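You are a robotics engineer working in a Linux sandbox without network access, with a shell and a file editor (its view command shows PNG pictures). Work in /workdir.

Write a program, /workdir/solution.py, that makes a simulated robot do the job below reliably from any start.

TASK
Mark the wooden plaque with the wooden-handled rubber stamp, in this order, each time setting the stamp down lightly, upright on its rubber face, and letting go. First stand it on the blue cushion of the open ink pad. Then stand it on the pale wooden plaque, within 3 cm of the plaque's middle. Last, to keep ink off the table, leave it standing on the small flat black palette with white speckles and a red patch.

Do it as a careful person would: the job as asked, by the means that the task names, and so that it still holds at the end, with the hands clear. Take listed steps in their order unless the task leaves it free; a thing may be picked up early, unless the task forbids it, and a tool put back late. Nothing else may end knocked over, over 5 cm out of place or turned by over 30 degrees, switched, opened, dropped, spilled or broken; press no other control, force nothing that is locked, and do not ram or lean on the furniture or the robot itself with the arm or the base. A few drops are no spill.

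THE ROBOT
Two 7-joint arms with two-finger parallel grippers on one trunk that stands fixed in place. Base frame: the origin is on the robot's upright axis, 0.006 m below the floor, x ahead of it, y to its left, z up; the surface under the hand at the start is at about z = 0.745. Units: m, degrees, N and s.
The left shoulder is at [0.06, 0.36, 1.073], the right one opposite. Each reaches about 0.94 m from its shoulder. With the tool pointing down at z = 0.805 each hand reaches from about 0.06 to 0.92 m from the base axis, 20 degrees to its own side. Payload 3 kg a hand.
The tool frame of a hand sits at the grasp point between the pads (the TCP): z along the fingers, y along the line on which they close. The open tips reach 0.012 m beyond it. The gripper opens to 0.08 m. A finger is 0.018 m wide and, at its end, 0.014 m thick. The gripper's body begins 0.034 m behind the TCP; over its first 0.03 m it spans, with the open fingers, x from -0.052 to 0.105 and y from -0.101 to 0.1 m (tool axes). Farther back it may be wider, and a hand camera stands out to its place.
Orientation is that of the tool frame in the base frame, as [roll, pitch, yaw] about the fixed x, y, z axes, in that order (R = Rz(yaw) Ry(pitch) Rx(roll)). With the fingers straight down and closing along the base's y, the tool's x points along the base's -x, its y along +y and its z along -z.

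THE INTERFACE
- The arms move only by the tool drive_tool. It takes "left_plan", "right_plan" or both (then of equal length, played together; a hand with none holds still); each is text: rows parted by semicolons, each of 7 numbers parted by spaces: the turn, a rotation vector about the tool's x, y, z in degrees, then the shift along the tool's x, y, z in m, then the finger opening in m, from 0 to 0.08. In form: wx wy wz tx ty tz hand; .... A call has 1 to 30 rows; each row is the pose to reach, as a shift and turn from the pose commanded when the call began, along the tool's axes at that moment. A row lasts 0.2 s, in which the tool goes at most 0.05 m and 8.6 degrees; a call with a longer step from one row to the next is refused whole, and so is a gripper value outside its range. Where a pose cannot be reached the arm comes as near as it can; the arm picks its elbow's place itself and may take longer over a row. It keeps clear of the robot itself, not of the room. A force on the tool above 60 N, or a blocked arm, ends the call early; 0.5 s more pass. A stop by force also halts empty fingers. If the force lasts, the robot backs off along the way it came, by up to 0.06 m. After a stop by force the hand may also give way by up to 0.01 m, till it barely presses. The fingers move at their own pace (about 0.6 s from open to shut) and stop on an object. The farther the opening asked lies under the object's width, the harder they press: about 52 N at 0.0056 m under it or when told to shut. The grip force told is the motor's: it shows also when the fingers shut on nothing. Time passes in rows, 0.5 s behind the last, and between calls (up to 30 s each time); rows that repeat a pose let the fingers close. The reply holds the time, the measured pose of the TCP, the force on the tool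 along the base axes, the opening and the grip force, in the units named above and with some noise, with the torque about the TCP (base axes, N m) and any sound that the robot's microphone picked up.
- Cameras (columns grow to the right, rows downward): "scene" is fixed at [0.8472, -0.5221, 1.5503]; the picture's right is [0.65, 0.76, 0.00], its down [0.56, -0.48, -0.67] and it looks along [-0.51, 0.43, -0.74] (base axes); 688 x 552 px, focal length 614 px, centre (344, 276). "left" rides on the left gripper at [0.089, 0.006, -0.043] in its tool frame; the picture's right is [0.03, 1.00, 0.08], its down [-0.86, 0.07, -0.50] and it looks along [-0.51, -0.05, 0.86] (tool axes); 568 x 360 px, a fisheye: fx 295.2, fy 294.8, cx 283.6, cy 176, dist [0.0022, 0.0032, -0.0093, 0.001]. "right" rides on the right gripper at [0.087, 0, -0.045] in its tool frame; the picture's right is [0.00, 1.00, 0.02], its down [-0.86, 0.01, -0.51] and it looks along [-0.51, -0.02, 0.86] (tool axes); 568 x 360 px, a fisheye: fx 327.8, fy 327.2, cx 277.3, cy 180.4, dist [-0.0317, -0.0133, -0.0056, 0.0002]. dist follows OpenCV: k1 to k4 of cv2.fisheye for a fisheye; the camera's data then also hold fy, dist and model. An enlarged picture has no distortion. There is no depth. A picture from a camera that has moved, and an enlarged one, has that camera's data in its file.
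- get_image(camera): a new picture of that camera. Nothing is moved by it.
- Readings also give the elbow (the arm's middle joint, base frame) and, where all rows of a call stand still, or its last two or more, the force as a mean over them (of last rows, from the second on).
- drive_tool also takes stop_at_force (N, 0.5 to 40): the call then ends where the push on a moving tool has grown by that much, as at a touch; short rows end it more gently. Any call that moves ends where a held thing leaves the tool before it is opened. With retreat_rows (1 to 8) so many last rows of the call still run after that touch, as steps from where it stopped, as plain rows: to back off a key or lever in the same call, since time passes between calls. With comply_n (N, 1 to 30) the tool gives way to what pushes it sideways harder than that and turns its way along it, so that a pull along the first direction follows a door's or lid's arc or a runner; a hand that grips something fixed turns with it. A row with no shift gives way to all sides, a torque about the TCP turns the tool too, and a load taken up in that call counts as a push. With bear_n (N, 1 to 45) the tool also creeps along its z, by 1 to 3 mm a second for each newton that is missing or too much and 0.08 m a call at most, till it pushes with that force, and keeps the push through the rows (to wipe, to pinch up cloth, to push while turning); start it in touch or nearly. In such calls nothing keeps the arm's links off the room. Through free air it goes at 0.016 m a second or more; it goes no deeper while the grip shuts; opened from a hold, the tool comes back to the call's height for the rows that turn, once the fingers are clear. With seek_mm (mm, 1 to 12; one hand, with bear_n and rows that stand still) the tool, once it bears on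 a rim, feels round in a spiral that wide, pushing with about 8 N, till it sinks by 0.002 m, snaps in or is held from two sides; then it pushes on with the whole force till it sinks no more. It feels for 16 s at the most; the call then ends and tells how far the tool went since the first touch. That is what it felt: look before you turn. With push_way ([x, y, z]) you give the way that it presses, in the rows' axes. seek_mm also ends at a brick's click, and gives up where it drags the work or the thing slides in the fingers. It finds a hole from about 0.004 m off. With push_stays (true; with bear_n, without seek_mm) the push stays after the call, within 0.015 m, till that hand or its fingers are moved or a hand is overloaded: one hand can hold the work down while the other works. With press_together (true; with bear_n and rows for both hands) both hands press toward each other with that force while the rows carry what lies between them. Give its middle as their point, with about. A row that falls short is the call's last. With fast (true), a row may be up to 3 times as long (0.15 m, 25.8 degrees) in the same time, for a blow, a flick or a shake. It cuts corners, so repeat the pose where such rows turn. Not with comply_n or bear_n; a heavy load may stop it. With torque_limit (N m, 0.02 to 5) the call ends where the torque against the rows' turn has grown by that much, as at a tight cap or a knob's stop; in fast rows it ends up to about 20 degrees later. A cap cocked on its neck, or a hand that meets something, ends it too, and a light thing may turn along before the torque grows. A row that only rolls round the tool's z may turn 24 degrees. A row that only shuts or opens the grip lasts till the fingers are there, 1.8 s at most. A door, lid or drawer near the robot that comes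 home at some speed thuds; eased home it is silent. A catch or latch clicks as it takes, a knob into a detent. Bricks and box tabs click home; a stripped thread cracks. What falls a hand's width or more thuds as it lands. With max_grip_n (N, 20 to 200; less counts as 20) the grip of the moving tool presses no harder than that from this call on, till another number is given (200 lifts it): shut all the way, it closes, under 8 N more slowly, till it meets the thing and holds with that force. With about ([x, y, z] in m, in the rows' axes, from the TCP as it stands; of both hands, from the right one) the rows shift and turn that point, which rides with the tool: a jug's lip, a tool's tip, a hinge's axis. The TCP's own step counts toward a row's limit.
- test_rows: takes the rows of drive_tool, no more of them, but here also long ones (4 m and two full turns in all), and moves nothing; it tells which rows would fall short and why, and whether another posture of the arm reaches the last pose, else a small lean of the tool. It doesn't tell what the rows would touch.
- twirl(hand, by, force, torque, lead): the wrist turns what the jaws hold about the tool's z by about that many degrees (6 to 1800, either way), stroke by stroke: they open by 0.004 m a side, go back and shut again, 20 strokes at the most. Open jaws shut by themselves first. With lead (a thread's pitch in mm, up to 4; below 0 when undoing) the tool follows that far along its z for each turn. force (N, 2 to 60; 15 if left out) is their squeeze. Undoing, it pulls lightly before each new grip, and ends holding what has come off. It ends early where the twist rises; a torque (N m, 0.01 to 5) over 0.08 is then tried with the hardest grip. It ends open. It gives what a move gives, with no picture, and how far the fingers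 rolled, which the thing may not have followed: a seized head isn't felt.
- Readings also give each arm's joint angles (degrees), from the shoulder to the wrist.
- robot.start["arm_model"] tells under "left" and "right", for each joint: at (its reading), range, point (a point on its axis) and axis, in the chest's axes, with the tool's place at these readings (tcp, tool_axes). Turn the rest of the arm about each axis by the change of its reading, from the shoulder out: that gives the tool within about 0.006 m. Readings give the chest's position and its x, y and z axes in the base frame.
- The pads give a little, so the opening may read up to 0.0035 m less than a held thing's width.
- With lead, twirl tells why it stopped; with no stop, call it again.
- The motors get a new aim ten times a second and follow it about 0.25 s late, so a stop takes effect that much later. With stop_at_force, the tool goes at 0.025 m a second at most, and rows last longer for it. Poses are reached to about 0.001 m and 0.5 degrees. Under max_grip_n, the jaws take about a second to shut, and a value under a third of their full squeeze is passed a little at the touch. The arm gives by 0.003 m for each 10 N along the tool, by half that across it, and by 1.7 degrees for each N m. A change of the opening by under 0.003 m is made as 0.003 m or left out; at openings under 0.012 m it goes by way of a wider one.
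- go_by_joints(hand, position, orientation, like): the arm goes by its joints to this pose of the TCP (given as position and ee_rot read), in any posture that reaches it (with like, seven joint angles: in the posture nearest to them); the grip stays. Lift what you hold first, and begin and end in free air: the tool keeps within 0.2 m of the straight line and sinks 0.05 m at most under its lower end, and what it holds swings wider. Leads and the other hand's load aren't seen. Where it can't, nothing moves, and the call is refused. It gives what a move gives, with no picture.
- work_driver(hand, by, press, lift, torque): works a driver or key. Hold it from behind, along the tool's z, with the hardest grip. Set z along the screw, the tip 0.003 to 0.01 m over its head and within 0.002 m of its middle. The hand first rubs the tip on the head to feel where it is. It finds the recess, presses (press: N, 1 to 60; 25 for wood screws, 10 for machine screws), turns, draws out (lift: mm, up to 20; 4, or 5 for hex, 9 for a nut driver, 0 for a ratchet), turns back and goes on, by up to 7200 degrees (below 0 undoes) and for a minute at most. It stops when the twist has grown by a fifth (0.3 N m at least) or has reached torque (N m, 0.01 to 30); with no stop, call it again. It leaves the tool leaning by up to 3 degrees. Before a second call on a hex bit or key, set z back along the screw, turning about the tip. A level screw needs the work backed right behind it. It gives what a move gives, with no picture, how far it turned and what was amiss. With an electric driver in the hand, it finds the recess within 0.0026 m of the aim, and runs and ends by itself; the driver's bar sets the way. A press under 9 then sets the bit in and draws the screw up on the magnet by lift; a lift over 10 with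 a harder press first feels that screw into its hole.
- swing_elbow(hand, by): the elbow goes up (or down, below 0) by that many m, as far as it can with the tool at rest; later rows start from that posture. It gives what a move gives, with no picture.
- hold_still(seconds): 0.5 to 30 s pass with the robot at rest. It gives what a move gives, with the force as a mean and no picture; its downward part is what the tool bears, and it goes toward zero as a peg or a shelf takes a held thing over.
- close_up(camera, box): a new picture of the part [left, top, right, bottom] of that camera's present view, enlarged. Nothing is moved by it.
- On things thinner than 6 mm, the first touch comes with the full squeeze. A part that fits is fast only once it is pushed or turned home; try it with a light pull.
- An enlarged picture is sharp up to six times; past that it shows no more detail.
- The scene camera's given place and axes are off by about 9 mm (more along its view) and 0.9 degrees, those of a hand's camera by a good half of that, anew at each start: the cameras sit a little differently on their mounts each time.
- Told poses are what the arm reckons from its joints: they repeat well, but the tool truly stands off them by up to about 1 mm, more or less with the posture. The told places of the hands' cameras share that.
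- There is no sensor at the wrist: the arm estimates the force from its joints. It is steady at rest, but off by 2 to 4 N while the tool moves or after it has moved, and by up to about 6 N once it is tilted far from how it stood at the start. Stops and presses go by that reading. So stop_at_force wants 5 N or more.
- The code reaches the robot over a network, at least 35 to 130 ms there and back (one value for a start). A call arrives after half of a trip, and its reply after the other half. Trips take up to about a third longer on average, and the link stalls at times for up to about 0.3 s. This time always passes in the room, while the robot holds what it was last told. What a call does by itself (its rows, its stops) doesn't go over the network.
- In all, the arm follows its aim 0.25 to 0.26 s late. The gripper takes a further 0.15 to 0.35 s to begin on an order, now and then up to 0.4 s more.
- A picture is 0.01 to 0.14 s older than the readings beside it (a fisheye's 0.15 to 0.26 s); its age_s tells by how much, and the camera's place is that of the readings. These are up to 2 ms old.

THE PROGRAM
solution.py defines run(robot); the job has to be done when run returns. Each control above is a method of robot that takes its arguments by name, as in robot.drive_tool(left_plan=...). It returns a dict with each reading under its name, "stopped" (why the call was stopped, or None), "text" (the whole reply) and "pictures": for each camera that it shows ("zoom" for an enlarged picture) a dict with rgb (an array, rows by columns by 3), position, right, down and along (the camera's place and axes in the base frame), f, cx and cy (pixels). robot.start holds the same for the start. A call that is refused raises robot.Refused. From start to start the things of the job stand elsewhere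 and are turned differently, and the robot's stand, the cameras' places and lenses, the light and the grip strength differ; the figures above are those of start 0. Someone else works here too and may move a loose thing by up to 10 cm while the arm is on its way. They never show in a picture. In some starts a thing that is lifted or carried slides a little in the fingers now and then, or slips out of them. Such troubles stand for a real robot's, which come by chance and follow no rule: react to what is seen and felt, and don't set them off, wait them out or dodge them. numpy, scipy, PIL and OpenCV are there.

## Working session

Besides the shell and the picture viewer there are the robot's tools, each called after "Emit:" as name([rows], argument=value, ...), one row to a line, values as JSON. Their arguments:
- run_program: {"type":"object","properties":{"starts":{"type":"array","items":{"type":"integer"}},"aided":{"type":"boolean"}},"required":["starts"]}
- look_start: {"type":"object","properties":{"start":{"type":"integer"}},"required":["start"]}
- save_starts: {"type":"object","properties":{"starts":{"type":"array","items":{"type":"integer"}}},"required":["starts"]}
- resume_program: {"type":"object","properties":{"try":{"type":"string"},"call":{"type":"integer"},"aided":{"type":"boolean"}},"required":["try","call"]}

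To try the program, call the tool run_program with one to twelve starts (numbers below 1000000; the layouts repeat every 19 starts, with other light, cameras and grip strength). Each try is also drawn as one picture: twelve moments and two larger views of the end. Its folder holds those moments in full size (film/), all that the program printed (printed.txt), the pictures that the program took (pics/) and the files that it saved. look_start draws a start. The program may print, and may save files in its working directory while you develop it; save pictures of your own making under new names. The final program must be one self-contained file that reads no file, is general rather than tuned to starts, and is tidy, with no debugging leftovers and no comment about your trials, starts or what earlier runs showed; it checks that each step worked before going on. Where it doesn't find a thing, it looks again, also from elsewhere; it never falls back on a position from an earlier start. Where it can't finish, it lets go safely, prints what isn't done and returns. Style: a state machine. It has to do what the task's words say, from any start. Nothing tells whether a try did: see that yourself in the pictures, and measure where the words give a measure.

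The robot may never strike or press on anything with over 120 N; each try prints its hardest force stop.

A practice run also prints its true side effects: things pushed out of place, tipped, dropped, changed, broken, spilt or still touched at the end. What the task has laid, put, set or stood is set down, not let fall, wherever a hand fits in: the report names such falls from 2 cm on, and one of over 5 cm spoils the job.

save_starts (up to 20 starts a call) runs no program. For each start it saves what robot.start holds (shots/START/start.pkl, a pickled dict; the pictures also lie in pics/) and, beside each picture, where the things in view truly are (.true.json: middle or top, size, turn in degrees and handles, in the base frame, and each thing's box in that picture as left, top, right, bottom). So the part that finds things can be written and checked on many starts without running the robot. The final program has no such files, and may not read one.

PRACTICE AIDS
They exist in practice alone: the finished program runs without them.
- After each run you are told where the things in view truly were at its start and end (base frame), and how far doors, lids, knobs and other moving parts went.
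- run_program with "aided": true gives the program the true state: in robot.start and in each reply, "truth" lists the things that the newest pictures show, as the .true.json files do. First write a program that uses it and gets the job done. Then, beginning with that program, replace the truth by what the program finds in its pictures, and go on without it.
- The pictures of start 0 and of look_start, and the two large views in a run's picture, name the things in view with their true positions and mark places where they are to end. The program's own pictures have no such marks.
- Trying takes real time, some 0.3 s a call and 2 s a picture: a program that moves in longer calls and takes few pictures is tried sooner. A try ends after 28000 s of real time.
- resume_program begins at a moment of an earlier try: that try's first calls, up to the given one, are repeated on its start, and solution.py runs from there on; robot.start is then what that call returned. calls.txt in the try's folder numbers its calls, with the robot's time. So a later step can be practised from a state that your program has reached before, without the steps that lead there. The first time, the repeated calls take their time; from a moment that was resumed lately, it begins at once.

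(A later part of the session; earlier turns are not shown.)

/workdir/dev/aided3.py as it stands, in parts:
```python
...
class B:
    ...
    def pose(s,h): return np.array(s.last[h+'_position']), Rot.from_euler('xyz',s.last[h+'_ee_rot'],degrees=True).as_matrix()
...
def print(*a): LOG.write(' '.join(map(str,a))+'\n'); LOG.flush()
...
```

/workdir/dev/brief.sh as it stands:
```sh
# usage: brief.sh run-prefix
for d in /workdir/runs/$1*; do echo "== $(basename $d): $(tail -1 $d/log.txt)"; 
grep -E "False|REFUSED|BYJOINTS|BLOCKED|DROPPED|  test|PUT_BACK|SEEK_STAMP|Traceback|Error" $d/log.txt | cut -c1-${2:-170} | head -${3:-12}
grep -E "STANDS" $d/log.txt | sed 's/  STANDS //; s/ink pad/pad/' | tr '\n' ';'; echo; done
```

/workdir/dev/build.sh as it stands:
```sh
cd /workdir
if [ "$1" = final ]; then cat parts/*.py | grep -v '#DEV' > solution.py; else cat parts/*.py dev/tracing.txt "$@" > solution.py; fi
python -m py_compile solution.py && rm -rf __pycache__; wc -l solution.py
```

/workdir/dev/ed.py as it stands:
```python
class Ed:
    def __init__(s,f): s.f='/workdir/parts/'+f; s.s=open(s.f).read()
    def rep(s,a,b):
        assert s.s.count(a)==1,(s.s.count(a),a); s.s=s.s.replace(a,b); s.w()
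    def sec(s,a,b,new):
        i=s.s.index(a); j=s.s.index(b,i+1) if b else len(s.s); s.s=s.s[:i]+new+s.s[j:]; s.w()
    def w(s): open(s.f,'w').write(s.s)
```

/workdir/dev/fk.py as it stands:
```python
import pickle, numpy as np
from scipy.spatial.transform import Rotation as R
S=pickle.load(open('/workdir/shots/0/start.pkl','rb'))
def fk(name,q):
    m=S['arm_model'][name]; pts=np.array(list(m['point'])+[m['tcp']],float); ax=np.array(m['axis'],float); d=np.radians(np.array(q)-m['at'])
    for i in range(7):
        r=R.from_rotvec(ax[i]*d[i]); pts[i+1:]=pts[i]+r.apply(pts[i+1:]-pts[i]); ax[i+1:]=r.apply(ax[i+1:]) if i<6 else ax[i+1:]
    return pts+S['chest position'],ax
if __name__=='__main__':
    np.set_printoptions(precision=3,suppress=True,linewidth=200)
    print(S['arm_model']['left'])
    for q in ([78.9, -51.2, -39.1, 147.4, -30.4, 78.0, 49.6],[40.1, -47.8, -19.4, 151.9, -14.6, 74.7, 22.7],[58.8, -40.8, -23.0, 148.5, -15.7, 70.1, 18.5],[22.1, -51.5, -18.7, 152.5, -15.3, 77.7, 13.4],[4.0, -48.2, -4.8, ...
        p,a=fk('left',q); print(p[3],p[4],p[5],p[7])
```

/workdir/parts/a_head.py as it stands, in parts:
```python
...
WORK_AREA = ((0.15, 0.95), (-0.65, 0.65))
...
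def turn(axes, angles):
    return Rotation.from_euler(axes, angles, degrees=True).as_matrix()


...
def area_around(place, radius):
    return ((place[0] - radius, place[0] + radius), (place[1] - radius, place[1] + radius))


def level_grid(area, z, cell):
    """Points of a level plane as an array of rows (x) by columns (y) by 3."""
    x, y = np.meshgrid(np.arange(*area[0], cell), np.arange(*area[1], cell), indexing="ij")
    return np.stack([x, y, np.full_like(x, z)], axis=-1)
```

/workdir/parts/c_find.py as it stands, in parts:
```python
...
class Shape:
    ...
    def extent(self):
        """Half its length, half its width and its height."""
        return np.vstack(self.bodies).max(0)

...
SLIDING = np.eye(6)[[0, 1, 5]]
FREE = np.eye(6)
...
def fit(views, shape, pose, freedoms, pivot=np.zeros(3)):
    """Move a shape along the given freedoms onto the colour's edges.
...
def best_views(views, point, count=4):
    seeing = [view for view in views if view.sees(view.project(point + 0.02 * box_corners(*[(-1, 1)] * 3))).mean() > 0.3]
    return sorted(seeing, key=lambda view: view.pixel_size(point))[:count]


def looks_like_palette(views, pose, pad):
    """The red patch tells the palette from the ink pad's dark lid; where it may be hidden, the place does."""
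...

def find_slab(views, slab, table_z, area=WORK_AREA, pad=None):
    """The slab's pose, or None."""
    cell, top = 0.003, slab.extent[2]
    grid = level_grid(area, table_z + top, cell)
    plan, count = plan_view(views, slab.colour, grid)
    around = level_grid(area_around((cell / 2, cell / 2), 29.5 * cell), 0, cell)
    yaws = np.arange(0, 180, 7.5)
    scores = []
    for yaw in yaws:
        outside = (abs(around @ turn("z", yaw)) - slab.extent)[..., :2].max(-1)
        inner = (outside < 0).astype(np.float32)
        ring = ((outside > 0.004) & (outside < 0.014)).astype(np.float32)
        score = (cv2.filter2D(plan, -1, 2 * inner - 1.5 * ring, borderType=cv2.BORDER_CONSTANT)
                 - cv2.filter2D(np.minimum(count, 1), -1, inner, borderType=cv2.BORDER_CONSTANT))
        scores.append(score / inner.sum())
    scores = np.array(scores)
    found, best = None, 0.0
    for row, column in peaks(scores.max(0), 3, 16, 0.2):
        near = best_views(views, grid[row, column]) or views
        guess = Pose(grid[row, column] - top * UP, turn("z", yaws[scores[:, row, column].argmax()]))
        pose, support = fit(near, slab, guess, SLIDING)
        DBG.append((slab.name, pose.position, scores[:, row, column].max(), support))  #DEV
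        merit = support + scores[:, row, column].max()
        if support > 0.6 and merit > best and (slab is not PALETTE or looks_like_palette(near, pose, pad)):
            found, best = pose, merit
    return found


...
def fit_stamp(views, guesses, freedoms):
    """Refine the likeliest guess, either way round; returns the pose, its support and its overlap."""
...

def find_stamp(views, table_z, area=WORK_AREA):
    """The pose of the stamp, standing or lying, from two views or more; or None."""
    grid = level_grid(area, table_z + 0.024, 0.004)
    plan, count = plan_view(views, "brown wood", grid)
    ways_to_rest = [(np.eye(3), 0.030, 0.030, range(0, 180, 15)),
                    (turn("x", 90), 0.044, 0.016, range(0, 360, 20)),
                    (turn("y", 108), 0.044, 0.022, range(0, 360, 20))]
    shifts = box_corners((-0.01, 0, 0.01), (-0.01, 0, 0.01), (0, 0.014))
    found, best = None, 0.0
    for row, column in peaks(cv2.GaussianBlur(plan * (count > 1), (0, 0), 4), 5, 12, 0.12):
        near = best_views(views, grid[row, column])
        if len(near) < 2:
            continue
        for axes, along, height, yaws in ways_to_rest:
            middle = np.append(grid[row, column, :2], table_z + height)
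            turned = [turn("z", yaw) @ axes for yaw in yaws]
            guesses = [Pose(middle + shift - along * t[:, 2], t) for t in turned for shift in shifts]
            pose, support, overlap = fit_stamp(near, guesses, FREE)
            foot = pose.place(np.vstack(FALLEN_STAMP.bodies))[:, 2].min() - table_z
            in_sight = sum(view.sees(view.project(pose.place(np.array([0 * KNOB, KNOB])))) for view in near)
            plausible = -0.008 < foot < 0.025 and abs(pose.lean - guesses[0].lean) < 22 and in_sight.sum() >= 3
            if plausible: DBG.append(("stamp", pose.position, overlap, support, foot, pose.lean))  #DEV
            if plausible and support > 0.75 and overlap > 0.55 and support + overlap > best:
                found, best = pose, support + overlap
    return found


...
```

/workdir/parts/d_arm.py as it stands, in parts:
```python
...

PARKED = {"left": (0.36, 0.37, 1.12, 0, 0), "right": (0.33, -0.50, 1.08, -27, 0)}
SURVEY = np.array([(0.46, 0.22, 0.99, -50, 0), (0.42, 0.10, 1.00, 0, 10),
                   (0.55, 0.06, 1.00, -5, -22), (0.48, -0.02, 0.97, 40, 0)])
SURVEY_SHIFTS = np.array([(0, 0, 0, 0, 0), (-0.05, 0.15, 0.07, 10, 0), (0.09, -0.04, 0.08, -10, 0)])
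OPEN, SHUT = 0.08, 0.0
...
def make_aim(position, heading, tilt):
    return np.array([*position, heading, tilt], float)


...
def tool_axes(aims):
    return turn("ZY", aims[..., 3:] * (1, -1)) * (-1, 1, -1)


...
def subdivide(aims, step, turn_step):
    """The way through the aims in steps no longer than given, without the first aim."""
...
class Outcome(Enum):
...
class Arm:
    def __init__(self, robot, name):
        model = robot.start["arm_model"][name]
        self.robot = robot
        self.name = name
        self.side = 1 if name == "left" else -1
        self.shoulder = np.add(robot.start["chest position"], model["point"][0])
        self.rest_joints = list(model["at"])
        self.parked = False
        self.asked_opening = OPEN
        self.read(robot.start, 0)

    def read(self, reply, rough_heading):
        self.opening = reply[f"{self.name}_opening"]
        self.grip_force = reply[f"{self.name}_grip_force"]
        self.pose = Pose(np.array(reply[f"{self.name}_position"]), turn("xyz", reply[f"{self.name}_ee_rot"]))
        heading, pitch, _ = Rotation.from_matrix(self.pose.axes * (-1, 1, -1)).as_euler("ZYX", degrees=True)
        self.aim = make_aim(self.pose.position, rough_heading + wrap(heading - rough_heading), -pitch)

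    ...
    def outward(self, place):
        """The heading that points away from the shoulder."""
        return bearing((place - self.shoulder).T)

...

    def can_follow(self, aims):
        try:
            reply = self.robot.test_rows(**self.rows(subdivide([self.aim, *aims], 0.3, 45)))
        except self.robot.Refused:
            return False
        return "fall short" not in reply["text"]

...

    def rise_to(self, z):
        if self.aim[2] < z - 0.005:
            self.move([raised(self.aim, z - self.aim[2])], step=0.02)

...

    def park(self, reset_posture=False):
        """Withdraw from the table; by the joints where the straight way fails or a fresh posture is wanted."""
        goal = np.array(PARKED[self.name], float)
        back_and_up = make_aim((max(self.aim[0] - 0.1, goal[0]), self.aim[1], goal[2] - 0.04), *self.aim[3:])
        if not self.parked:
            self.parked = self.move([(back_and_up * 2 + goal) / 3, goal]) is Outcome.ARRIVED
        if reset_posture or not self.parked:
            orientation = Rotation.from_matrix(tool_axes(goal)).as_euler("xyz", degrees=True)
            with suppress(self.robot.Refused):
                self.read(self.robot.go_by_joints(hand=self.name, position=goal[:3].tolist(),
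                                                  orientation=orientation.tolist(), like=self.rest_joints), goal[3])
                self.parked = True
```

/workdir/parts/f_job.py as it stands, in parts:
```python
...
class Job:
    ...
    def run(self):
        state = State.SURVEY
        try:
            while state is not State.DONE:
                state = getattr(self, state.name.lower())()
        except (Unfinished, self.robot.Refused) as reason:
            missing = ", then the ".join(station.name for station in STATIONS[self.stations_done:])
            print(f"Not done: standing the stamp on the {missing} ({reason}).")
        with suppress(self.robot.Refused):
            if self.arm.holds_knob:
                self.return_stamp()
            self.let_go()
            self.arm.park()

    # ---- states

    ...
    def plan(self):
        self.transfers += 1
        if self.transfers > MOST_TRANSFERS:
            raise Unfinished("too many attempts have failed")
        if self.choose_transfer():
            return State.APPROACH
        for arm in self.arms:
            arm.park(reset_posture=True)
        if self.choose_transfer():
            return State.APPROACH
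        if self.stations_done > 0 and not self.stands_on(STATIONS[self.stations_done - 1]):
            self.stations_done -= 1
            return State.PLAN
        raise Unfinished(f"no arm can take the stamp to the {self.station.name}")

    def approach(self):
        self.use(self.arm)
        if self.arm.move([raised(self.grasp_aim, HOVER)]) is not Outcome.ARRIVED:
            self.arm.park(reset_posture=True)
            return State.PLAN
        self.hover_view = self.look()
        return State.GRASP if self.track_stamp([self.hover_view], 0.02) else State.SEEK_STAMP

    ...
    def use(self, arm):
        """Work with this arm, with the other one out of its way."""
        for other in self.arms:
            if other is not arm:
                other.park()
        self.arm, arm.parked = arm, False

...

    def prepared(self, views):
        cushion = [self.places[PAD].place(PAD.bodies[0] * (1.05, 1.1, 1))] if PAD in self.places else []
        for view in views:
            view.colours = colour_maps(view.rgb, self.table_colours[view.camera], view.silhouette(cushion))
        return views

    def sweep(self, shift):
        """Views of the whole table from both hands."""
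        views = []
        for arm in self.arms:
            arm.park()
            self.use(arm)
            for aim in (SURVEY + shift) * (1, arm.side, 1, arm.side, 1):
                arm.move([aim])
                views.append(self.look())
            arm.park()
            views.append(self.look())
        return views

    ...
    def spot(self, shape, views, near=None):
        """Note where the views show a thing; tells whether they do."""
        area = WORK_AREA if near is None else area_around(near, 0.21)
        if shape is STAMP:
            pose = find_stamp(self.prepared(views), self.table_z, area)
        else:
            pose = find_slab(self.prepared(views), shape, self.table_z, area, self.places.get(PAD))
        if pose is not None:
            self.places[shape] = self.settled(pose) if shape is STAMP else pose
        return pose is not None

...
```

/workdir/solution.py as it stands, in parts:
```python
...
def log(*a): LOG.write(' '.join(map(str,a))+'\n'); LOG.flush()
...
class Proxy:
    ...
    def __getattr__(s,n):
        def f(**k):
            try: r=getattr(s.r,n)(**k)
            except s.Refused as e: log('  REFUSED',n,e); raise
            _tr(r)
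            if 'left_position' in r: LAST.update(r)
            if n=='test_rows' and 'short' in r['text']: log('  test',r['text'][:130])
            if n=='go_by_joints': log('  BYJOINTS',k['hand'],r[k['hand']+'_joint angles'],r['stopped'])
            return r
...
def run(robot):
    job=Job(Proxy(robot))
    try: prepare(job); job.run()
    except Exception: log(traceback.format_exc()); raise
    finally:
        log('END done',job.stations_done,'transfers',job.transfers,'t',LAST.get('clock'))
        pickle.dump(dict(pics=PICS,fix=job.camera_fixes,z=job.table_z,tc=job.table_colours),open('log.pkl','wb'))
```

View /workdir/dev/v.png

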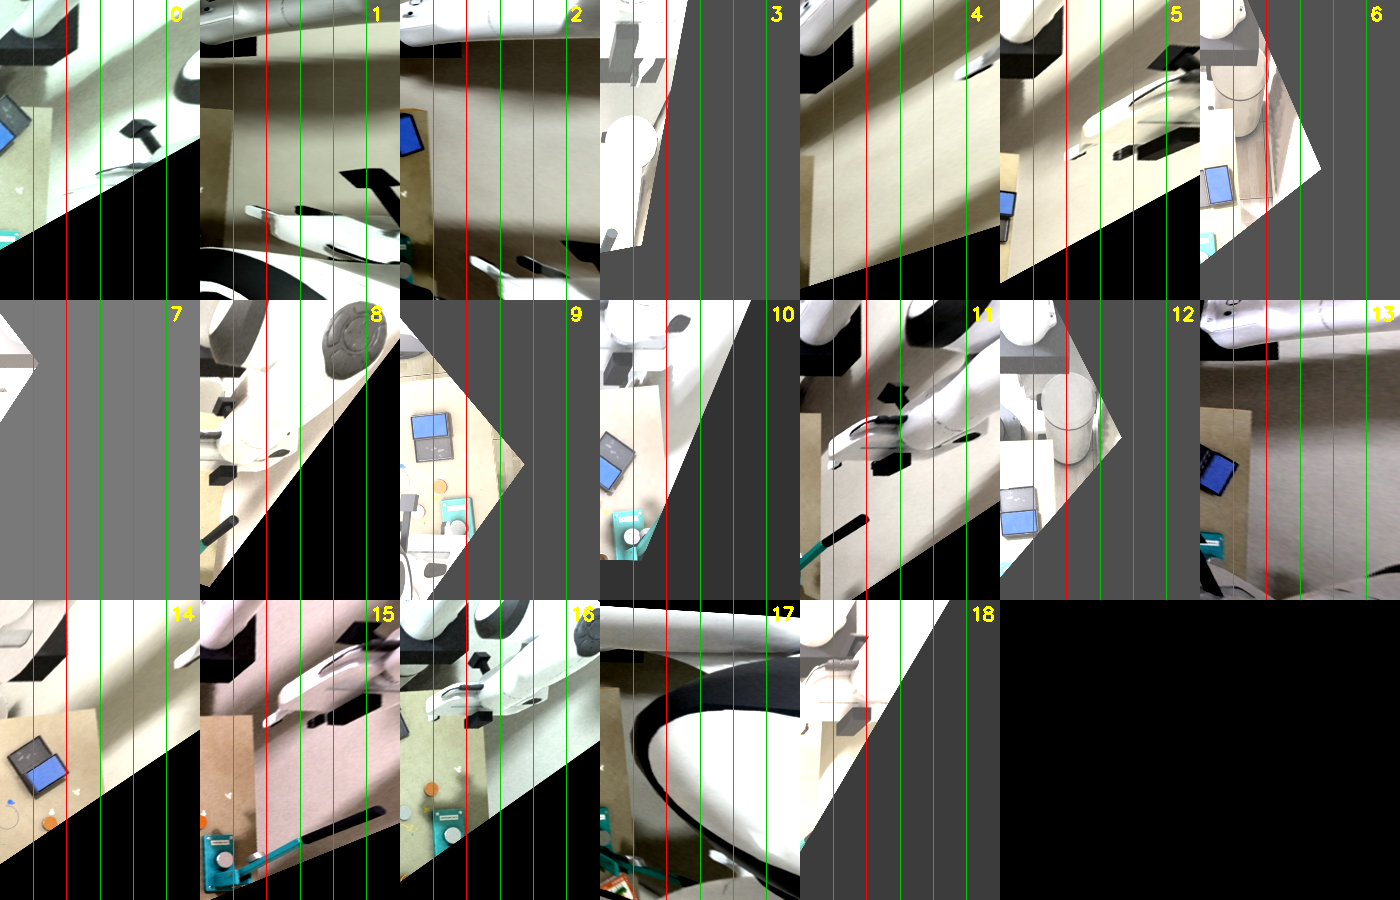

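```bash
cd /workdir && cat > dev/elb.py <<'E'
import sys,glob,re; sys.path.insert(0,'dev')
from fk import *
np.set_printoptions(precision=3,suppress=True,linewidth=200)
rows=[]
for f in sorted(sum([glob.glob(f'runs/{p}*/log.txt') for p in sys.argv[1:]],[])):
    for l in open(f):
        m=re.match(r'  move (\w+) (\w+) \[(.*?)\].* q (\[.*?\]) ?(.*)',l)
        if m:
            q=eval(m[4]); p,_=fk(m[1],q); rows.append((m[1],p[3],f.split('/')[1],' '.join(m[3].split()),q,m[5]))
L=[r for r in rows if r[0]=='left']
for r in sorted(L,key=lambda r:-r[1][1])[:4]: print(*r[1:5])
print('not parking:')
for r in sorted([r for r in L if not r[3].startswith('0.36 0.3')],key=lambda r:-r[1][1])[:6]: print(*r[1:5])
Rr=[r for r in rows if r[0]=='right']
print('right elbow range',np.min([r[1] for r in Rr],0),np.max([r[1] for r in Rr],0))
for r in rows:
    if r[5]: print(r[2],r[0],r[3],r[5][:200])
E
python dev/elb.py 009 010 | cut -c1-200 | grep -v "stops so far: 1'\]"; grep -l -r -E "leant" runs/*/printed.txt runs/*/log.txt
```

```text
[0.071 0.572 1.321] 010_start1 0.36 0.37 1.12 0. 0. [78.9, -51.2, -39.1, 147.4, -30.4, 78.0, 49.6]
[-0.086  0.551  1.294] 010_start13 0.36 0.37 1.12 0. 0. [41.9, -59.3, -32.5, 151.3, -27.9, 84.1, 27.3]
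[-0.088  0.543  1.3  ] 009_start12 0.36 0.37 1.12 0. 0. [40.4, -58.0, -32.0, 151.4, -26.8, 83.1, 25.6]
[-0.089  0.541  1.301] 010_start10 0.36 0.37 1.12 0. 0. [40.0, -57.8, -31.5, 151.3, -26.6, 83.1, 25.3]
not parking:
[0.044 0.451 1.386] 010_start2 0.39 0.29 0.919 8.098 0. [45.7, -25.1, -39.4, 165.3, -26.0, 37.7, 38.6]
[0.046 0.445 1.388] 010_start2 0.391 0.29 0.917 21.4 -0.2 [44.3, -24.0, -37.9, 165.4, -23.9, 36.8, 49.9]
[0.176 0.401 1.376] 010_start9 0.387 0.372 0.798 12.139 0. [-37.9, 8.1, 27.8, 166.0, -29.4, 8.0, 31.0]
[0.178 0.391 1.376] 010_start9 0.388 0.371 0.789 -18.2 0.4 [-27.5, 7.6, 19.3, 166.7, -22.4, 6.6, -4.2]
[0.071 0.39  1.398] 010_start1 0.46 0.22 0.99 -50. 0. [40.5, -15.7, -21.3, 147.7, -7.9, 47.2, -24.7]
[0.07  0.384 1.398] 010_start11 0.382 0.199 0.911 -36.5 0. [42.0, -15.6, -17.3, 162.9, -8.8, 32.2, -3.7]
right elbow range [-0.152 -0.621  1.073] [ 0.371 -0.106  1.4  ]
010_start1 left 0.36 0.37 1.12 0. 0. ['the left forearm leant on something, up to 48 N', 'stops so far: 1', 'stopped in row 16 (left hand): the arm was blocked (forearm on something outside); the comm
010_start11 left 0.36 0.37 1.12 0. 0. ['the left forearm leant on something, up to 72 N', 'hardest press of base, trunk or arm so far: 71 N', 'stops so far: 1', 'stopped in row 20 (left hand): the arm
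010_start2 left 0.36 0.37 1.12 0. 0. ['the left forearm leant on something, up to 37 N', 'stops so far: 1', 'stopped in row 15 (left hand): the arm was blocked (forearm on something outside); the comm
runs/004_start6/log.txt
runs/007_start6/log.txt
runs/010_start1/log.txt
runs/010_start11/log.txt
runs/010_start2/log.txt
```

```bash
cd /workdir && grep -h -B6 "leant" runs/007_start6/log.txt | cut -c1-260 | head -20; python - <<'E'
import sys,glob,re; sys.path.insert(0,'dev')
from fk import *
np.set_printoptions(precision=3,suppress=True,linewidth=200)
rows=[]
for f in sorted(glob.glob('runs/009*/log.txt')+glob.glob('runs/010*/log.txt')):
    for l in open(f):
        m=re.match(r'  move (\w+) (\w+) \[(.*?)\].* q (\[.*?\]) ?(.*)',l)
        if m:
            q=eval(m[4]); p,_=fk(m[1],q); d=p[4]-p[0]; n=np.cross([0,0,1],d); n/=np.linalg.norm(n)
            rows.append(((p[3]-p[0])@n,m[1],p[3],f.split('/')[1],' '.join(m[3].split()),q))
for r in sorted([r for r in rows if r[1]=='right'],key=lambda r:-abs(r[0]))[:12]: print('%.3f'%r[0],*r[1:])
print(np.percentile([abs(r[0]) for r in rows],[25,50,75,90]))
E
```

```text
    {'name': 'rubber stamp', 'centre': [0.496, -0.359, 0.815], 'size': [0.062, 0.032, 0.078], 'yaw': -51.0, 'tilt': 0, 'foot_top_z': [0.776, 0.855], 'handles': [[0.496, -0.358, 0.837]]}
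touch left 80.4 [  0.499  -0.363   0.799 -58.767  24.26 ] err [0.2 0.  5.3 0.1 0. ] F [-0.1, 0.6, 1.4] op 0.0269 43.2 q [69.7, 69.0, -17.8, 58.4, 26.2, 31.3, -11.8] stopped in row 29 (left hand): the force on the tool changed by as much as was asked; the comma
grip 82.0 0.08 0.1
up left 83.6 [  0.499  -0.363   0.904 -58.7    24.3  ] err [-0.4  0.7  0.   0.   0.1] F [-0.5, 1.3, 0.3] op 0.08 0.0 q [71.1, 57.6, -19.1, 64.4, 23.7, 36.7, -11.0]  
PLACED wooden plaque {'name': 'rubber stamp', 'centre': [0.496, -0.358, 0.794], 'size': [0.062, 0.032, 0.078], 'yaw': -51.0, 'tilt': 0, 'foot_top_z': [0.755, 0.833], 'handles': [[0.496, -0.358, 0.816]]} (array([ 0.496, -0.359,  0.747]), -106.0)
STAMP {'name': 'rubber stamp', 'centre': [0.496, -0.358, 0.794], 'size': [0.062, 0.032, 0.078], 'yaw': -51.0, 'tilt': 0, 'foot_top_z': [0.755, 0.833], 'handles': [[0.496, -0.358, 0.816]]}
park left 88.8 [0.36 0.37 1.12 0.   0.  ] err [  31.1 -181.6  -55.6  -14.6    6.3] F [-0.4, 0.6, 0.1] op 0.08 0.1 q [66.6, -42.3, -36.0, 152.8, -29.7, 60.7, 36.7] stopped in row 19 (left hand): the arm was blocked (forearm on something outside); the commanded 
-0.310 right [-0.114 -0.621  1.163] 010_start8 0.33 -0.5 1.08 -27. 0. [44.7, -83.2, -50.4, 152.4, -51.1, 100.9, 50.3]
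-0.298 right [-0.136 -0.585  1.206] 010_start11 0.33 -0.5 1.08 -27. 0. [37.1, -75.4, -48.2, 153.6, -46.2, 93.4, 45.0]
-0.265 right [-0.145 -0.533  1.259] 009_start0 0.33 -0.5 1.08 -27. 0. [27.8, -65.3, -43.9, 154.0, -39.1, 85.2, 36.6]
-0.264 right [-0.15  -0.529  1.258] 010_start8 0.33 -0.5 1.08 -27. 0. [26.7, -65.6, -43.5, 155.0, -39.0, 84.5, 36.7]
-0.246 right [-0.149 -0.507  1.276] 010_start10 0.33 -0.5 1.08 -27. 0. [23.0, -62.0, -40.9, 154.9, -35.8, 82.0, 33.8]
-0.244 right [-0.149 -0.505  1.278] 010_start11 0.33 -0.5 1.08 -27. 0. [22.6, -61.8, -40.3, 154.8, -35.4, 82.0, 33.5]
-0.243 right [-0.149 -0.504  1.279] 010_start3 0.33 -0.5 1.08 -27. 0. [22.3, -61.4, -40.8, 154.9, -35.4, 81.5, 33.0]
-0.238 right [-0.151 -0.495  1.283] 010_start2 0.33 -0.5 1.08 -27. 0. [20.4, -60.7, -39.7, 155.6, -34.4, 80.2, 31.9]
-0.228 right [-0.151 -0.483  1.29 ] 010_start13 0.33 -0.5 1.08 -27. 0. [18.3, -59.4, -38.2, 155.8, -32.8, 79.2, 30.1]
-0.226 right [-0.152 -0.48   1.291] 010_start9 0.33 -0.5 1.08 -27. 0. [17.5, -59.2, -37.8, 156.0, -32.1, 78.9, 29.8]
-0.199 right [-0.149 -0.451  1.307] 010_start14 0.33 -0.5 1.08 -27. 0. [12.1, -56.0, -33.4, 156.3, -28.0, 76.6, 25.9]
-0.198 right [-0.149 -0.449  1.308] 010_start3 0.33 -0.5 1.08 -27. 0. [11.6, -55.8, -33.4, 156.5, -27.8, 75.9, 25.4]
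[0.011 0.026 0.059 0.123]
```

```bash
cd /workdir && python - <<'E'
import sys; sys.path.insert(0,'dev')
from ed import Ed
e=Ed('d_arm.py')
e.rep('''PARKED = {"left": (0.36, 0.37, 1.12, 0, 0), "right": (0.33, -0.50, 1.08, -27, 0)}
''','''PARKING_HEADINGS = {"left": 0, "right": -27}
''')
e.rep('(-0.05, 0.15, 0.07, 10, 0)','(0, 0.12, 0.06, 10, -10)')
e.rep('''        model = robot.start["arm_model"][name]
        self.robot = robot
''','''        self.robot = robot
''')
e.rep('''        self.shoulder = np.add(robot.start["chest position"], model["point"][0])
        self.rest_joints = list(model["at"])
''','''        self.shoulder = np.add(robot.start["chest position"], robot.start["arm_model"][name]["point"][0])
        heading = PARKING_HEADINGS[name]
        self.ready_aim, self.parked_aim = (make_aim(self.shoulder + turn("z", heading) @ place, heading, 0)
                                           for place in ((0.47, 0, 0), (0.30, 0, 0.04)))
''')
e.rep('''        self.grip_force = reply[f"{self.name}_grip_force"]
''','''        self.grip_force = reply[f"{self.name}_grip_force"]
        self.elbow = np.array(reply[f"{self.name}_elbow"])
''')
e.sec('    def can_follow','    def rise_to','''    def way(self, aims):
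        """From here through the aims. A parked arm unfolds first, or its elbow would swing out behind it."""
        return [self.aim, self.ready_aim, *aims] if self.parked else [self.aim, *aims]

    def can_follow(self, aims):
        try:
            reply = self.robot.test_rows(**self.rows(subdivide(self.way(aims), 0.3, 45)))
        except self.robot.Refused:
            return False
        return "fall short" not in reply["text"]

    def move(self, aims, step=0.035, touch=None):
        """Go through the aims and come to rest; with touch (N), stop where something is met."""
        path = np.array(subdivide(self.way(aims), step, 7) + [aims[-1]] * 2)
        guard, most_rows = ({}, 10) if touch is None else ({"stop_at_force": touch}, 30)
        self.parked = False
        for part in np.array_split(path, np.ceil(len(path) / most_rows)):
            reply = self.robot.drive_tool(**self.rows(part), **guard)
            self.read(reply, part[len(part) // 2][3])
            stopped = reply["stopped"] or ""
            if "left the tool" in stopped:
                return Outcome.DROPPED
            if "as much as was asked" in stopped:
                return Outcome.TOUCHED
            if stopped or np.linalg.norm(self.aim[:3] - part[-1][:3]) > 0.008 or max(abs(self.aim - part[-1])) > 3:
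                return Outcome.BLOCKED
            if touch is None:
                self.tuck_elbow()
        return Outcome.ARRIVED

    def tuck_elbow(self):
        """Lift an elbow that has drifted outward, where walls may be, back over the arm."""
        drift = self.side * (self.elbow - self.shoulder) @ turn("z", self.outward(self.aim[:3]))[:, 1]
        if drift > 0.04:
            with suppress(self.robot.Refused):
                self.read(self.robot.swing_elbow(hand=self.name, by=0.1), self.aim[3])

''')
e.sec('    def park(',None,'''    def park(self):
        """Withdraw from the table: take on an upright posture, then fold straight back."""
        if self.parked:
            return
        self.move([self.ready_aim])
        heading = self.ready_aim[3]
        orientation = Rotation.from_matrix(tool_axes(self.ready_aim)).as_euler("xyz", degrees=True)
        with suppress(self.robot.Refused):
            self.read(self.robot.go_by_joints(hand=self.name, position=self.ready_aim[:3].tolist(),
                                              orientation=orientation.tolist(),
                                              like=[-self.side * heading, -15, 0, 135, 0, 60, 0]), heading)
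            self.parked = self.move([self.parked_aim]) is Outcome.ARRIVED


''')
e=Ed('f_job.py')
e.rep('''        for arm in self.arms:
            arm.park(reset_posture=True)''','''        for arm in self.arms:
            arm.park()''')
e.rep('self.arm.park(reset_posture=True)','self.arm.park()')
e.rep('self.arm, arm.parked = arm, False','self.arm = arm')
e.rep('''            arm.park()
            self.use(arm)
''','''            self.use(arm)
''')
s=open('dev/tracing.txt').read()
s=s.replace("""            if n=='go_by_joints'""","""            if 'left_elbow' in r:
                ELB[0]=max(ELB[0],r['left_elbow'][1]); ELB[1]=min(ELB[1],r['right_elbow'][1])
                if n=='swing_elbow': log('  swing',k['hand'],PREV[k['hand']+'_elbow'],'->',r[k['hand']+'_elbow'],'tcp',(1e3*(np.array(r[k['hand']+'_position'])-PREV[k['hand']+'_position'])).round(1),'dt %.1f'%(r['clock']-PREV['clock']))
                if 'leant' in r['text']: log('  LEANT',n,[l for l in r['text'].split('\\n') if 'leant' in l])
                PREV.update(r)
            if n=='go_by_joints'""").replace("'  BYJOINTS'","'  byjoints'").replace("def prepare","ELB=[0,0]; PREV={}\ndef prepare").replace("'t',LAST.get('clock'))\n        pickle","'t',LAST.get('clock'),'elbows',ELB)\n        pickle")
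open('dev/tracing.txt','w').write(s)
E
sed -i 's/BYJOINTS/LEANT/' dev/brief.sh; sh dev/build.sh; python -c "
import numpy as np; print(np.array_split(np.arange(5),np.ceil(5/2)))"
```

```text
1215 solution.py
[array([0, 1]), array([2, 3]), array([4])]
```

Emit:
run_program(starts=[2,11,15,16], aided=true)

```text
start 2: the program ran to its end; ended at 179 s after 102 calls; force stops 0; side effects: none; picture: runs/011_start2/film.png
truly, at the start (base frame, m): rubber stamp middle [0.373, -0.077, 0.787], turned -96.0 degrees; ink pad top [0.39, 0.29, 0.762], turned -161.0 degrees; wooden plaque middle [0.395, -0.186, 0.756], turned 101.0 degrees; black paint palette middle [0.643, -0.05, 0.752], turned -24.0 degrees; foiled card token middle [0.666, 0.235, 0.75], turned -100.0 degrees; embosser lever middle [0.779, 0.264, 0.89], turned to -65.0 degrees (shut -65.0, open 0.0); ink pad middle [0.402, 0.256, 0.756], turned -161.0 degrees; foiled card token middle [0.765, 0.175, 0.75], turned -130.0 degrees; paint pot middle [0.706, -0.237, 0.768], turned -67.0 degrees; paint brush middle [0.692, -0.302, 0.753], turned -6.0 degrees; yellow bowl middle [0.648, -0.4, 0.767], turned -57.0 degrees; bottle cap middle [0.772, -0.523, 0.921], turned -128.0 degrees; water jar middle [0.804, -0.165, 0.79], turned -90.0 degrees; bead jar middle [0.81, -0.404, 0.795], turned -125.0 degrees; varnish pot middle [0.938, 0.144, 0.77], turned -63.0 degrees; water bottle middle [0.772, -0.523, 0.837], turned -128.0 degrees
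truly, at the end (base frame, m): rubber stamp middle [0.642, -0.051, 0.796], turned -102.0 degrees; ink pad top [0.39, 0.29, 0.762], turned -161.0 degrees; wooden plaque middle [0.395, -0.186, 0.756], turned 101.0 degrees; black paint palette middle [0.643, -0.05, 0.752], turned -24.0 degrees; ink pad middle [0.402, 0.256, 0.756], turned -161.0 degrees
truly, parts that move: embosser lever turns from -65 (shut) to 0 (open) degrees: -65 at the start, -65 to -65 on the way, -65 at the end; desk fan vanes turns from 0 (shut) to 180 (open) degrees: 0 at the start, 0 to 0 on the way, 0 at the end; desk fan speed dial turns from 0 (shut) to 120 (open) degrees: 0 at the start, 0 to 0 on the way, 0 at the end; kitchen scale tare button slides from 0 (shut) to 2 (open) mm: -0 at the start, -0 to -0 on the way, -0 at the end
The stamp stands on the ink pad.
The stamp stands on the plaque.
The stamp stands on the palette.

start 11: the program ran to its end; ended at 194 s after 107 calls; force stops 0; side effects: none; picture: runs/011_start11/film.png
truly, at the start (base frame, m): rubber stamp middle [0.42, 0.059, 0.777], turned -80.0 degrees; ink pad top [0.379, 0.2, 0.752], turned -98.0 degrees; wooden plaque middle [0.421, -0.25, 0.746], turned 70.0 degrees; black paint palette middle [0.711, -0.122, 0.743], turned 126.0 degrees; embosser lever middle [0.783, 0.243, 0.881], turned to -65.0 degrees (shut -65.0, open 0.0); paint pot middle [0.616, -0.197, 0.758], turned -37.0 degrees; foiled card token middle [0.651, 0.142, 0.74], turned -91.0 degrees; yellow bowl middle [0.592, -0.4, 0.758], turned -83.0 degrees; paint brush middle [0.711, -0.323, 0.743], turned 4.0 degrees; foiled card token middle [0.766, 0.114, 0.74], turned -70.0 degrees; ink pad middle [0.414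, 0.194, 0.746], turned -98.0 degrees; water jar middle [0.817, -0.235, 0.781], turned -91.0 degrees; bead jar middle [0.768, -0.421, 0.786], turned -94.0 degrees; varnish pot middle [0.928, 0.13, 0.761], turned -117.0 degrees; water bottle middle [0.8, -0.503, 0.827], turned -63.0 degrees; crayon stub middle [0.964, 0.29, 0.751], turned -95.0 degrees
truly, at the end (base frame, m): rubber stamp middle [0.71, -0.12, 0.787], turned -137.0 degrees; ink pad top [0.379, 0.2, 0.752], turned -98.0 degrees; wooden plaque middle [0.421, -0.25, 0.746], turned 70.0 degrees; black paint palette middle [0.711, -0.122, 0.743], turned 126.0 degrees; ink pad middle [0.415, 0.194, 0.746], turned -98.0 degrees
truly, parts that move: embosser lever turns from -65 (shut) to 0 (open) degrees: -65 at the start, -65 to -65 on the way, -65 at the end; desk fan vanes turns from 0 (shut) to 180 (open) degrees: 0 at the start, 0 to 0 on the way, 0 at the end; desk fan speed dial turns from 0 (shut) to 120 (open) degrees: 0 at the start, 0 to 0 on the way, 0 at the end; glue gun trigger slides from 0 (shut) to 12 (open) mm: -0 at the start, -0 to -0 on the way, -0 at the end; kitchen scale tare button slides from 0 (shut) to 2 (open) mm: -0 at the start, -0 to -0 on the way, -0 at the end
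The stamp stands on the ink pad.
The stamp stands on the plaque.
The stamp stands on the palette.

start 15: the program ran to its end; ended at 176 s after 98 calls; force stops 0; side effects: none; picture: runs/011_start15/film.png
truly, at the start (base frame, m): rubber stamp middle [0.543, -0.015, 0.785], turned -106.0 degrees; ink pad top [0.738, 0.203, 0.76], turned 94.0 degrees; wooden plaque middle [0.568, -0.245, 0.754], turned 48.0 degrees; black paint palette middle [0.701, 0.038, 0.751], turned -143.0 degrees; foiled card token middle [0.664, 0.318, 0.748], turned -102.0 degrees; embosser lever middle [0.791, 0.376, 0.889], turned to -65.0 degrees (shut -65.0, open 0.0); ink pad middle [0.702, 0.2, 0.754], turned 94.0 degrees; foiled card token middle [0.771, 0.291, 0.748], turned -64.0 degrees; yellow bowl middle [0.678, -0.301, 0.765], turned -123.0 degrees; paint pot middle [0.673, -0.136, 0.766], turned -116.0 degrees; bottle cap middle [0.834, -0.449, 0.919], turned -55.0 degrees; index card middle [0.687, -0.451, 0.746], its own corners [[0.642, -0.392, 0.746], [0.656, -0.518, 0.746], [0.731, -0.51, 0.746], [0.718, -0.384, 0.746]], 100% lying open; paint brush middle [0.768, -0.199, 0.751], turned 7.0 degrees; bead jar middle [0.816, -0.284, 0.793], turned -110.0 degrees; water bottle middle [0.834, -0.449, 0.835], turned -55.0 degrees; varnish pot middle [0.948, 0.311, 0.768], turned -40.0 degrees
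truly, at the end (base frame, m): rubber stamp middle [0.701, 0.04, 0.795], turned -65.0 degrees; ink pad top [0.738, 0.203, 0.76], turned 94.0 degrees; wooden plaque middle [0.568, -0.245, 0.754], turned 48.0 degrees; black paint palette middle [0.701, 0.038, 0.751], turned -143.0 degrees
truly, parts that move: embosser lever turns from -65 (shut) to 0 (open) degrees: -65 at the start, -65 to -65 on the way, -65 at the end; glue gun trigger slides from 0 (shut) to 12 (open) mm: -0 at the start, -0 to -0 on the way, -0 at the end; desk fan vanes turns from 0 (shut) to 180 (open) degrees: 0 at the start, 0 to 0 on the way, 0 at the end; desk fan speed dial turns from 0 (shut) to 120 (open) degrees: 0 at the start, 0 to 0 on the way, 0 at the end; kitchen scale tare button slides from 0 (shut) to 2 (open) mm: -0 at the start, -0 to -0 on the way, -0 at the end
The stamp stands on the ink pad.
The stamp stands on the plaque.
The stamp stands on the palette.

start 16: the program ran to its end; ended at 179 s after 102 calls; force stops 0; side effects: none; picture: runs/011_start16/film.png
truly, at the start (base frame, m): rubber stamp middle [0.491, 0.169, 0.77], turned -77.0 degrees; ink pad top [0.332, 0.223, 0.745], turned -65.0 degrees; wooden plaque middle [0.481, -0.244, 0.739], turned 14.0 degrees; black paint palette middle [0.603, 0.168, 0.736], turned -39.0 degrees; ink pad middle [0.365, 0.238, 0.74], turned -65.0 degrees; foiled card token middle [0.575, 0.385, 0.733], turned -42.0 degrees; foiled card token middle [0.647, 0.303, 0.733], turned -89.0 degrees; yellow bowl middle [0.657, -0.248, 0.75], turned -89.0 degrees; paint brush middle [0.648, -0.118, 0.737], turned -18.0 degrees; embosser lever middle [0.725, 0.435, 0.874], turned to -65.0 degrees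 (shut -65.0, open 0.0); paint pot middle [0.658, -0.035, 0.751], turned -70.0 degrees; bead jar middle [0.776, -0.192, 0.779], turned -79.0 degrees; index card middle [0.624, -0.392, 0.732], its own corners [[0.579, -0.333, 0.732], [0.593, -0.46, 0.732], [0.669, -0.451, 0.732], [0.655, -0.325, 0.732]], 100% lying open; bottle cap middle [0.807, -0.372, 0.905], turned -61.0 degrees; water jar middle [0.774, -0.004, 0.774], turned -92.0 degrees; water bottle middle [0.807, -0.372, 0.82], turned -61.0 degrees
truly, at the end (base frame, m): rubber stamp middle [0.603, 0.168, 0.78], turned -129.0 degrees; ink pad top [0.332, 0.223, 0.746], turned -65.0 degrees; wooden plaque middle [0.481, -0.244, 0.739], turned 14.0 degrees; black paint palette middle [0.603, 0.168, 0.736], turned -39.0 degrees; ink pad middle [0.365, 0.238, 0.74], turned -65.0 degrees; foiled card token middle [0.575, 0.385, 0.733], turned -42.0 degrees; embosser lever middle [0.725, 0.435, 0.874], turned to -65.0 degrees (shut -65.0, open 0.0)
truly, parts that move: embosser lever turns from -65 (shut) to 0 (open) degrees: -65 at the start, -65 to -65 on the way, -65 at the end; glue gun trigger slides from 0 (shut) to 12 (open) mm: -0 at the start, -0 to -0 on the way, -0 at the end; desk fan vanes turns from 0 (shut) to 180 (open) degrees: 0 at the start, 0 to 0 on the way, 0 at the end; desk fan speed dial turns from 0 (shut) to 120 (open) degrees: 0 at the start, 0 to 0 on the way, 0 at the end; kitchen scale tare button slides from 0 (shut) to 2 (open) mm: -0 at the start, -0 to -0 on the way, -0 at the end
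The stamp stands on the ink pad.
The stamp stands on the plaque.
The stamp stands on the palette.
```

```bash
cd /workdir && sh dev/brief.sh 011; grep -h -E "swing|byjoints" runs/011_start2/log.txt runs/011_start11/log.txt | cut -c1-150
```

```text
== 011_start11: END done 3 transfers 3 t 194.4 elbows [0.3929, -0.4241]
pad True off 1.6 margin 13.5;plaque True off 1.9 margin 26.1;palette True off 0.9 margin 17.5;
== 011_start15: END done 3 transfers 3 t 176.3 elbows [0.3639, -0.3857]
pad True off 0.1 margin 14.1;plaque True off 1.8 margin 21.5;palette True off 1.5 margin 15.5;
== 011_start16: END done 3 transfers 3 t 178.6 elbows [0.3649, -0.392]
  test right hand would fall short: row 10 (row 10: the arm would meet the other arm; short by 0.02 m and 0.0 degrees; no clear posture r
pad True off 0.8 margin 14.6;plaque True off 0.7 margin 22.3;palette True off 0.2 margin 18.6;
== 011_start2: END done 3 transfers 3 t 179.0 elbows [0.3739, -0.39]
  test right hand would fall short: row 8, 9, 10 (row 8: the arm would meet the other arm; short by 0.022 m and 4.0 degrees; no clear pos
  test right hand would fall short: row 8, 9, 10 (row 8: the arm would meet the other arm; short by 0.022 m and 4.0 degrees; no clear pos
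pad True off 0.8 margin 14.3;plaque True off 2.1 margin 22.4;palette True off 0.5 margin 16.5;
  byjoints right [-26.6, -13.2, -0.3, 133.1, -0.2, 60.2, 0.1] None
  swing left [0.241, 0.2991, 1.3379] -> [0.241, 0.2991, 1.3379] tcp [ 0.1 -0.1 -0.2] dt 0.9
  byjoints left [3.1, -13.2, -2.9, 132.9, -0.8, 60.4, 0.9] None
  swing right [0.253, -0.3179, 1.3329] -> [0.2379, -0.293, 1.3389] tcp [-0.3  0.3  0.1] dt 1.3
  byjoints right [-27.7, -13.4, 0.5, 133.3, 0.3, 60.0, -0.1] None
  swing left [0.23, 0.1789, 1.2851] -> [0.23, 0.1789, 1.2851] tcp [0.1 0.1 0. ] dt 0.8
  swing left [0.2301, 0.1768, 1.2839] -> [0.2301, 0.1768, 1.2839] tcp [ 0.1 -0.1  0.1] dt 0.9
  swing left [0.2089, 0.1999, 1.3149] -> [0.2089, 0.1999, 1.3149] tcp [ 0.   0.1 -0.3] dt 0.9
  byjoints left [0.2, -13.3, -0.2, 133.2, 0.0, 59.9, -0.2] None
  byjoints right [-27.6, -13.3, 0.5, 133.1, 0.3, 60.0, -0.2] None
  byjoints right [-27.8, -13.4, 0.7, 133.3, 0.1, 60.0, -0.3] None
  swing left [0.2411, 0.3019, 1.3391] -> [0.2411, 0.3019, 1.3391] tcp [-0.2  0.   0.1] dt 0.9
  byjoints left [1.9, -13.2, -1.7, 133.0, -0.8, 60.4, 0.6] None
  swing right [0.2511, -0.3179, 1.3341] -> [0.238, -0.294, 1.3391] tcp [ 0.1  0.5 -0.4] dt 1.2
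  byjoints right [-27.5, -13.1, 0.4, 132.9, 0.2, 60.4, -0.2] None
  swing right [0.205, -0.2699, 1.3522] -> [0.172, -0.2422, 1.3561] tcp [-0.4 -0.2  0.5] dt 1.5
  swing right [0.0041, -0.4241, 1.388] -> [0.0031, -0.3829, 1.3939] tcp [-0.1  0.2 -0.1] dt 1.2
  byjoints right [-27.7, -13.4, 0.7, 133.3, 0.3, 59.9, -0.4] None
  swing left [0.225, 0.2071, 1.31] -> [0.225, 0.2071, 1.31] tcp [0.1 0.3 0.1] dt 0.9
  swing left [0.2399, 0.139, 1.2331] -> [0.2399, 0.139, 1.2331] tcp [0.  0.1 0.1] dt 0.9
  swing left [0.242, 0.1392, 1.23] -> [0.2098, 0.12, 1.2349] tcp [ 0.  -0.1  0.2] dt 1.2
  byjoints left [0.3, -13.4, -0.2, 133.2, -0.4, 60.0, 0.1] None
  byjoints right [-26.7, -13.4, -0.2, 133.2, 0.0, 59.9, -0.1] None
```

```bash
cd /workdir && tail -32 runs/010_start3/log.txt | cut -c1-160; for r in 004_start0 004_start2 004_start4 004_start6 004_start9 004_start13 007_start0 007_start6 007_start15 007_start16 007_start17 007_start18 007_start22 007_start31 007_start47; do echo $r $(tail -1 runs/$r/calls.txt); done
```

```text
  TRACK True [ 0.54  -0.16   0.748] yaw -128 lean 0 0.72/0.96
  SPOT plaque True 1 [ 0.539 -0.161  0.732] yaw 40 lean 0 0.53/1.00
  STANDS plaque True off 1.4 margin 21.8
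STATE CHECK -> PLAN left t 109.5
  move left ARRIVED [0.36 0.37 1.12 0.   0.  ] err [-1.3 -0.8  1.5 -0.   0.3] op 0.0801 F [-0.1, -0.5, -0.5] {} q [20.6, -51.2, -17.5, 152.6, -14.3, 77.4, 12.6]
STATE PLAN -> APPROACH right t 115.6 grasp [ 0.54  -0.16   0.797 32.597  0.   ] land [ 0.719 -0.026  0.791  7.064 -0.   ]
  move right ARRIVED [ 0.54  -0.16   0.907 32.597  0.   ] err [ 0.4  0.1 -0.2  0.  -0. ] op 0.0801 F [0.4, -0.2, -0.8] {} q [54.8, 11.5, -32.0, 132.9, 10.2, 37.
  pic 18 [0.539, -0.163, 0.786] -128.0 0
  TRACK True [ 0.54  -0.162  0.748] yaw -130 lean 0 0.86/0.99
STATE APPROACH -> GRASP right t 119.5
  move right ARRIVED [ 0.54  -0.162  0.797 32.597  0.   ] err [ 0.1 -0.1 -0.   0.  -0.2] op 0.0801 F [0.2, -0.9, 0.8] {'step': 0.005, 'touch': 10} q [49.0, 27.2
  pic 19 [0.539, -0.163, 0.786] -128.0 0
  TRACK True [ 0.539 -0.162  0.748] yaw -129 lean 0 0.81/0.95
STATE GRASP -> CARRY right t 128.6 op 0.0286
  move right ARRIVED [ 0.719 -0.026  0.826  7.064  0.   ] err [ 0.1 -0.7  0.9  0.   0.3] op 0.0286 F [-1.6, -0.2, -1.7] {'step': 0.025} q [45.4, 54.5, -25.7, 76
STATE CARRY -> LINE_UP right t 132.0
  pic 20 [0.719, -0.027, 0.817] -154.0 1
  HELD [ 0.722 -0.026  0.775] yaw -153 lean 4 0.84/0.98 used [ 0.719 -0.026  0.778] yaw -153 lean 1
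  SPOT palette True 1 [ 0.719 -0.025  0.732] yaw 21 lean 0 0.55/1.00 0.41/0.90 0.29/0.47
STATE LINE_UP -> SET_DOWN right t 132.0 land [ 0.719 -0.025  0.79   7.412 -0.2  ]
  move right ARRIVED [ 0.719 -0.025  0.827  7.412 -0.2  ] err [ 0.2  0.   0.4 -0.3  0. ] op 0.0286 F [-1.0, -0.4, -1.6] {'step': 0.01} q [45.4, 55.0, -25.8, 75.
  move right ARRIVED [ 0.719 -0.025  0.797  7.412 -0.2  ] err [-0.2  0.7  0.1  0.2  0. ] op 0.0286 F [-1.7, 1.8, -0.8] {'step': 0.002, 'touch': 7} q [45.3, 58.3
  move right TOUCHED [ 0.719 -0.024  0.782  7.6   -0.2  ] err [-0.1 -0.1  7.2  0.  -0.1] op 0.0284 F [-1.4, 0.7, 0.9] {'step': 0.0006, 'touch': 5} q [45.1, 59.1
  move right ARRIVED [ 0.719 -0.024  0.903  7.6   -0.3  ] err [-0.3  0.2  0.1  0.   0.1] op 0.0605 F [0.1, 0.2, -0.5] {'step': 0.02} q [46.7, 48.5, -27.9, 75.7,
STATE SET_DOWN -> CHECK right t 147.2
  pic 21 [0.719, -0.025, 0.78] -153.0 0
  TRACK True [ 0.718 -0.024  0.742] yaw -154 lean 0 0.84/0.91
  SPOT palette True 1 [ 0.718 -0.024  0.732] yaw 21 lean 0 0.38/1.00 0.80/0.53 0.38/0.50
  STANDS palette True off 0.4 margin 17.9
STATE CHECK -> DONE right t 147.2
  move right ARRIVED [  0.33  -0.5    1.08 -27.     0.  ] err [ 1.1 -1.1  0.3 -0.  -0.2] op 0.0801 F [0.3, 0.1, -0.4] {} q [22.3, -61.4, -40.8, 154.9, -35.4, 81
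END done 3 transfers 3 t 152.4
004_start0 44 57.8 s get_image
004_start2 41 57.8 s get_image
004_start4 88 133.2 s close_up
004_start6 60 84.3 s get_image
004_start9 87 122.0 s close_up
004_start13 88 138.5 s close_up
007_start0 88 136.5 s close_up
007_start6 89 138.2 s close_up
007_start15 88 139.8 s close_up
007_start16 89 136.2 s close_up
007_start17 89 137.3 s close_up
007_start18 88 137.4 s close_up
007_start22 88 131.2 s close_up
007_start31 60 90.0 s get_image
007_start47 87 124.4 s close_up
```

```bash
cd /workdir && grep -n "find_slab\|find_stamp" dev/*.py | grep -v built | cut -c1-150; python - <<'E'
import sys; sys.path.insert(0,'dev')
from ed import Ed
e=Ed('c_find.py')
e.rep('''def find_slab(views, slab, table_z, area=WORK_AREA, pad=None):
    """The slab's pose, or None."""
    cell, top = 0.003, slab.extent[2]
    grid = level_grid(area, table_z + top, cell)
''','''def search_area(near):
    return WORK_AREA if near is None else area_around(near, 0.21)


def find_slab(views, slab, table_z, near, pad):
    """The slab's pose, or None. A find at the place where it was last seen is preferred."""
    cell, top = 0.003, slab.extent[2]
    grid = level_grid(search_area(near), table_z + top, cell)
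''')
e.rep('''        near = best_views(views, grid[row, column]) or views
''','''        closest = best_views(views, grid[row, column]) or views
''')
e.rep('fit(near, slab, guess, SLIDING)','fit(closest, slab, guess, SLIDING)')
e.rep('''        merit = support + scores[:, row, column].max()
''','''        unmoved = near is not None and np.linalg.norm(pose.position - near) < 0.01
        merit = support + scores[:, row, column].max() + 0.3 * unmoved
''')
e.rep('looks_like_palette(near, pose, pad))','looks_like_palette(closest, pose, pad))')
e.rep('def find_stamp(views, table_z, area=WORK_AREA):','def find_stamp(views, table_z, near):')
e.rep('level_grid(area, table_z + 0.024, 0.004)','level_grid(search_area(near), table_z + 0.024, 0.004)')
e.rep('''        near = best_views(views, grid[row, column])
        if len(near) < 2:''','''        closest = best_views(views, grid[row, column])
        if len(closest) < 2:''')
e.rep('fit_stamp(near, guesses, FREE)','fit_stamp(closest, guesses, FREE)')
e.rep('for view in near)','for view in closest)')
e=Ed('f_job.py')
e.rep('''        area = WORK_AREA if near is None else area_around(near, 0.21)
''','')
e.rep('self.table_z, area)','self.table_z, near)')
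e.rep('self.table_z, area, self','self.table_z, near, self')
E
sh dev/build.sh
```

```text
dev/t_fall.py:9:        T=E[-1]['T']; S.DBG.clear(); t=time.time(); p=find_stamp([e['v'] for e in E],z)
dev/t_held2.py:18:            q=find_slab([v],s,z,area_around(np.array(t.get('top',t.get('centre'))),.2),Pose(np.array(e['T']['ink pad_top']['top']),n
dev/t_surv.py:6:        S.DBG.clear(); o+=[slaberr(s,find_slab(vs,s,z),T),' '.join('%.2f/%.2f'%x[2:] for x in S.DBG),'|']
dev/t_surv.py:7:    t1=time.time(); S.DBG.clear(); p=find_stamp(vs,z)
1219 solution.py
```

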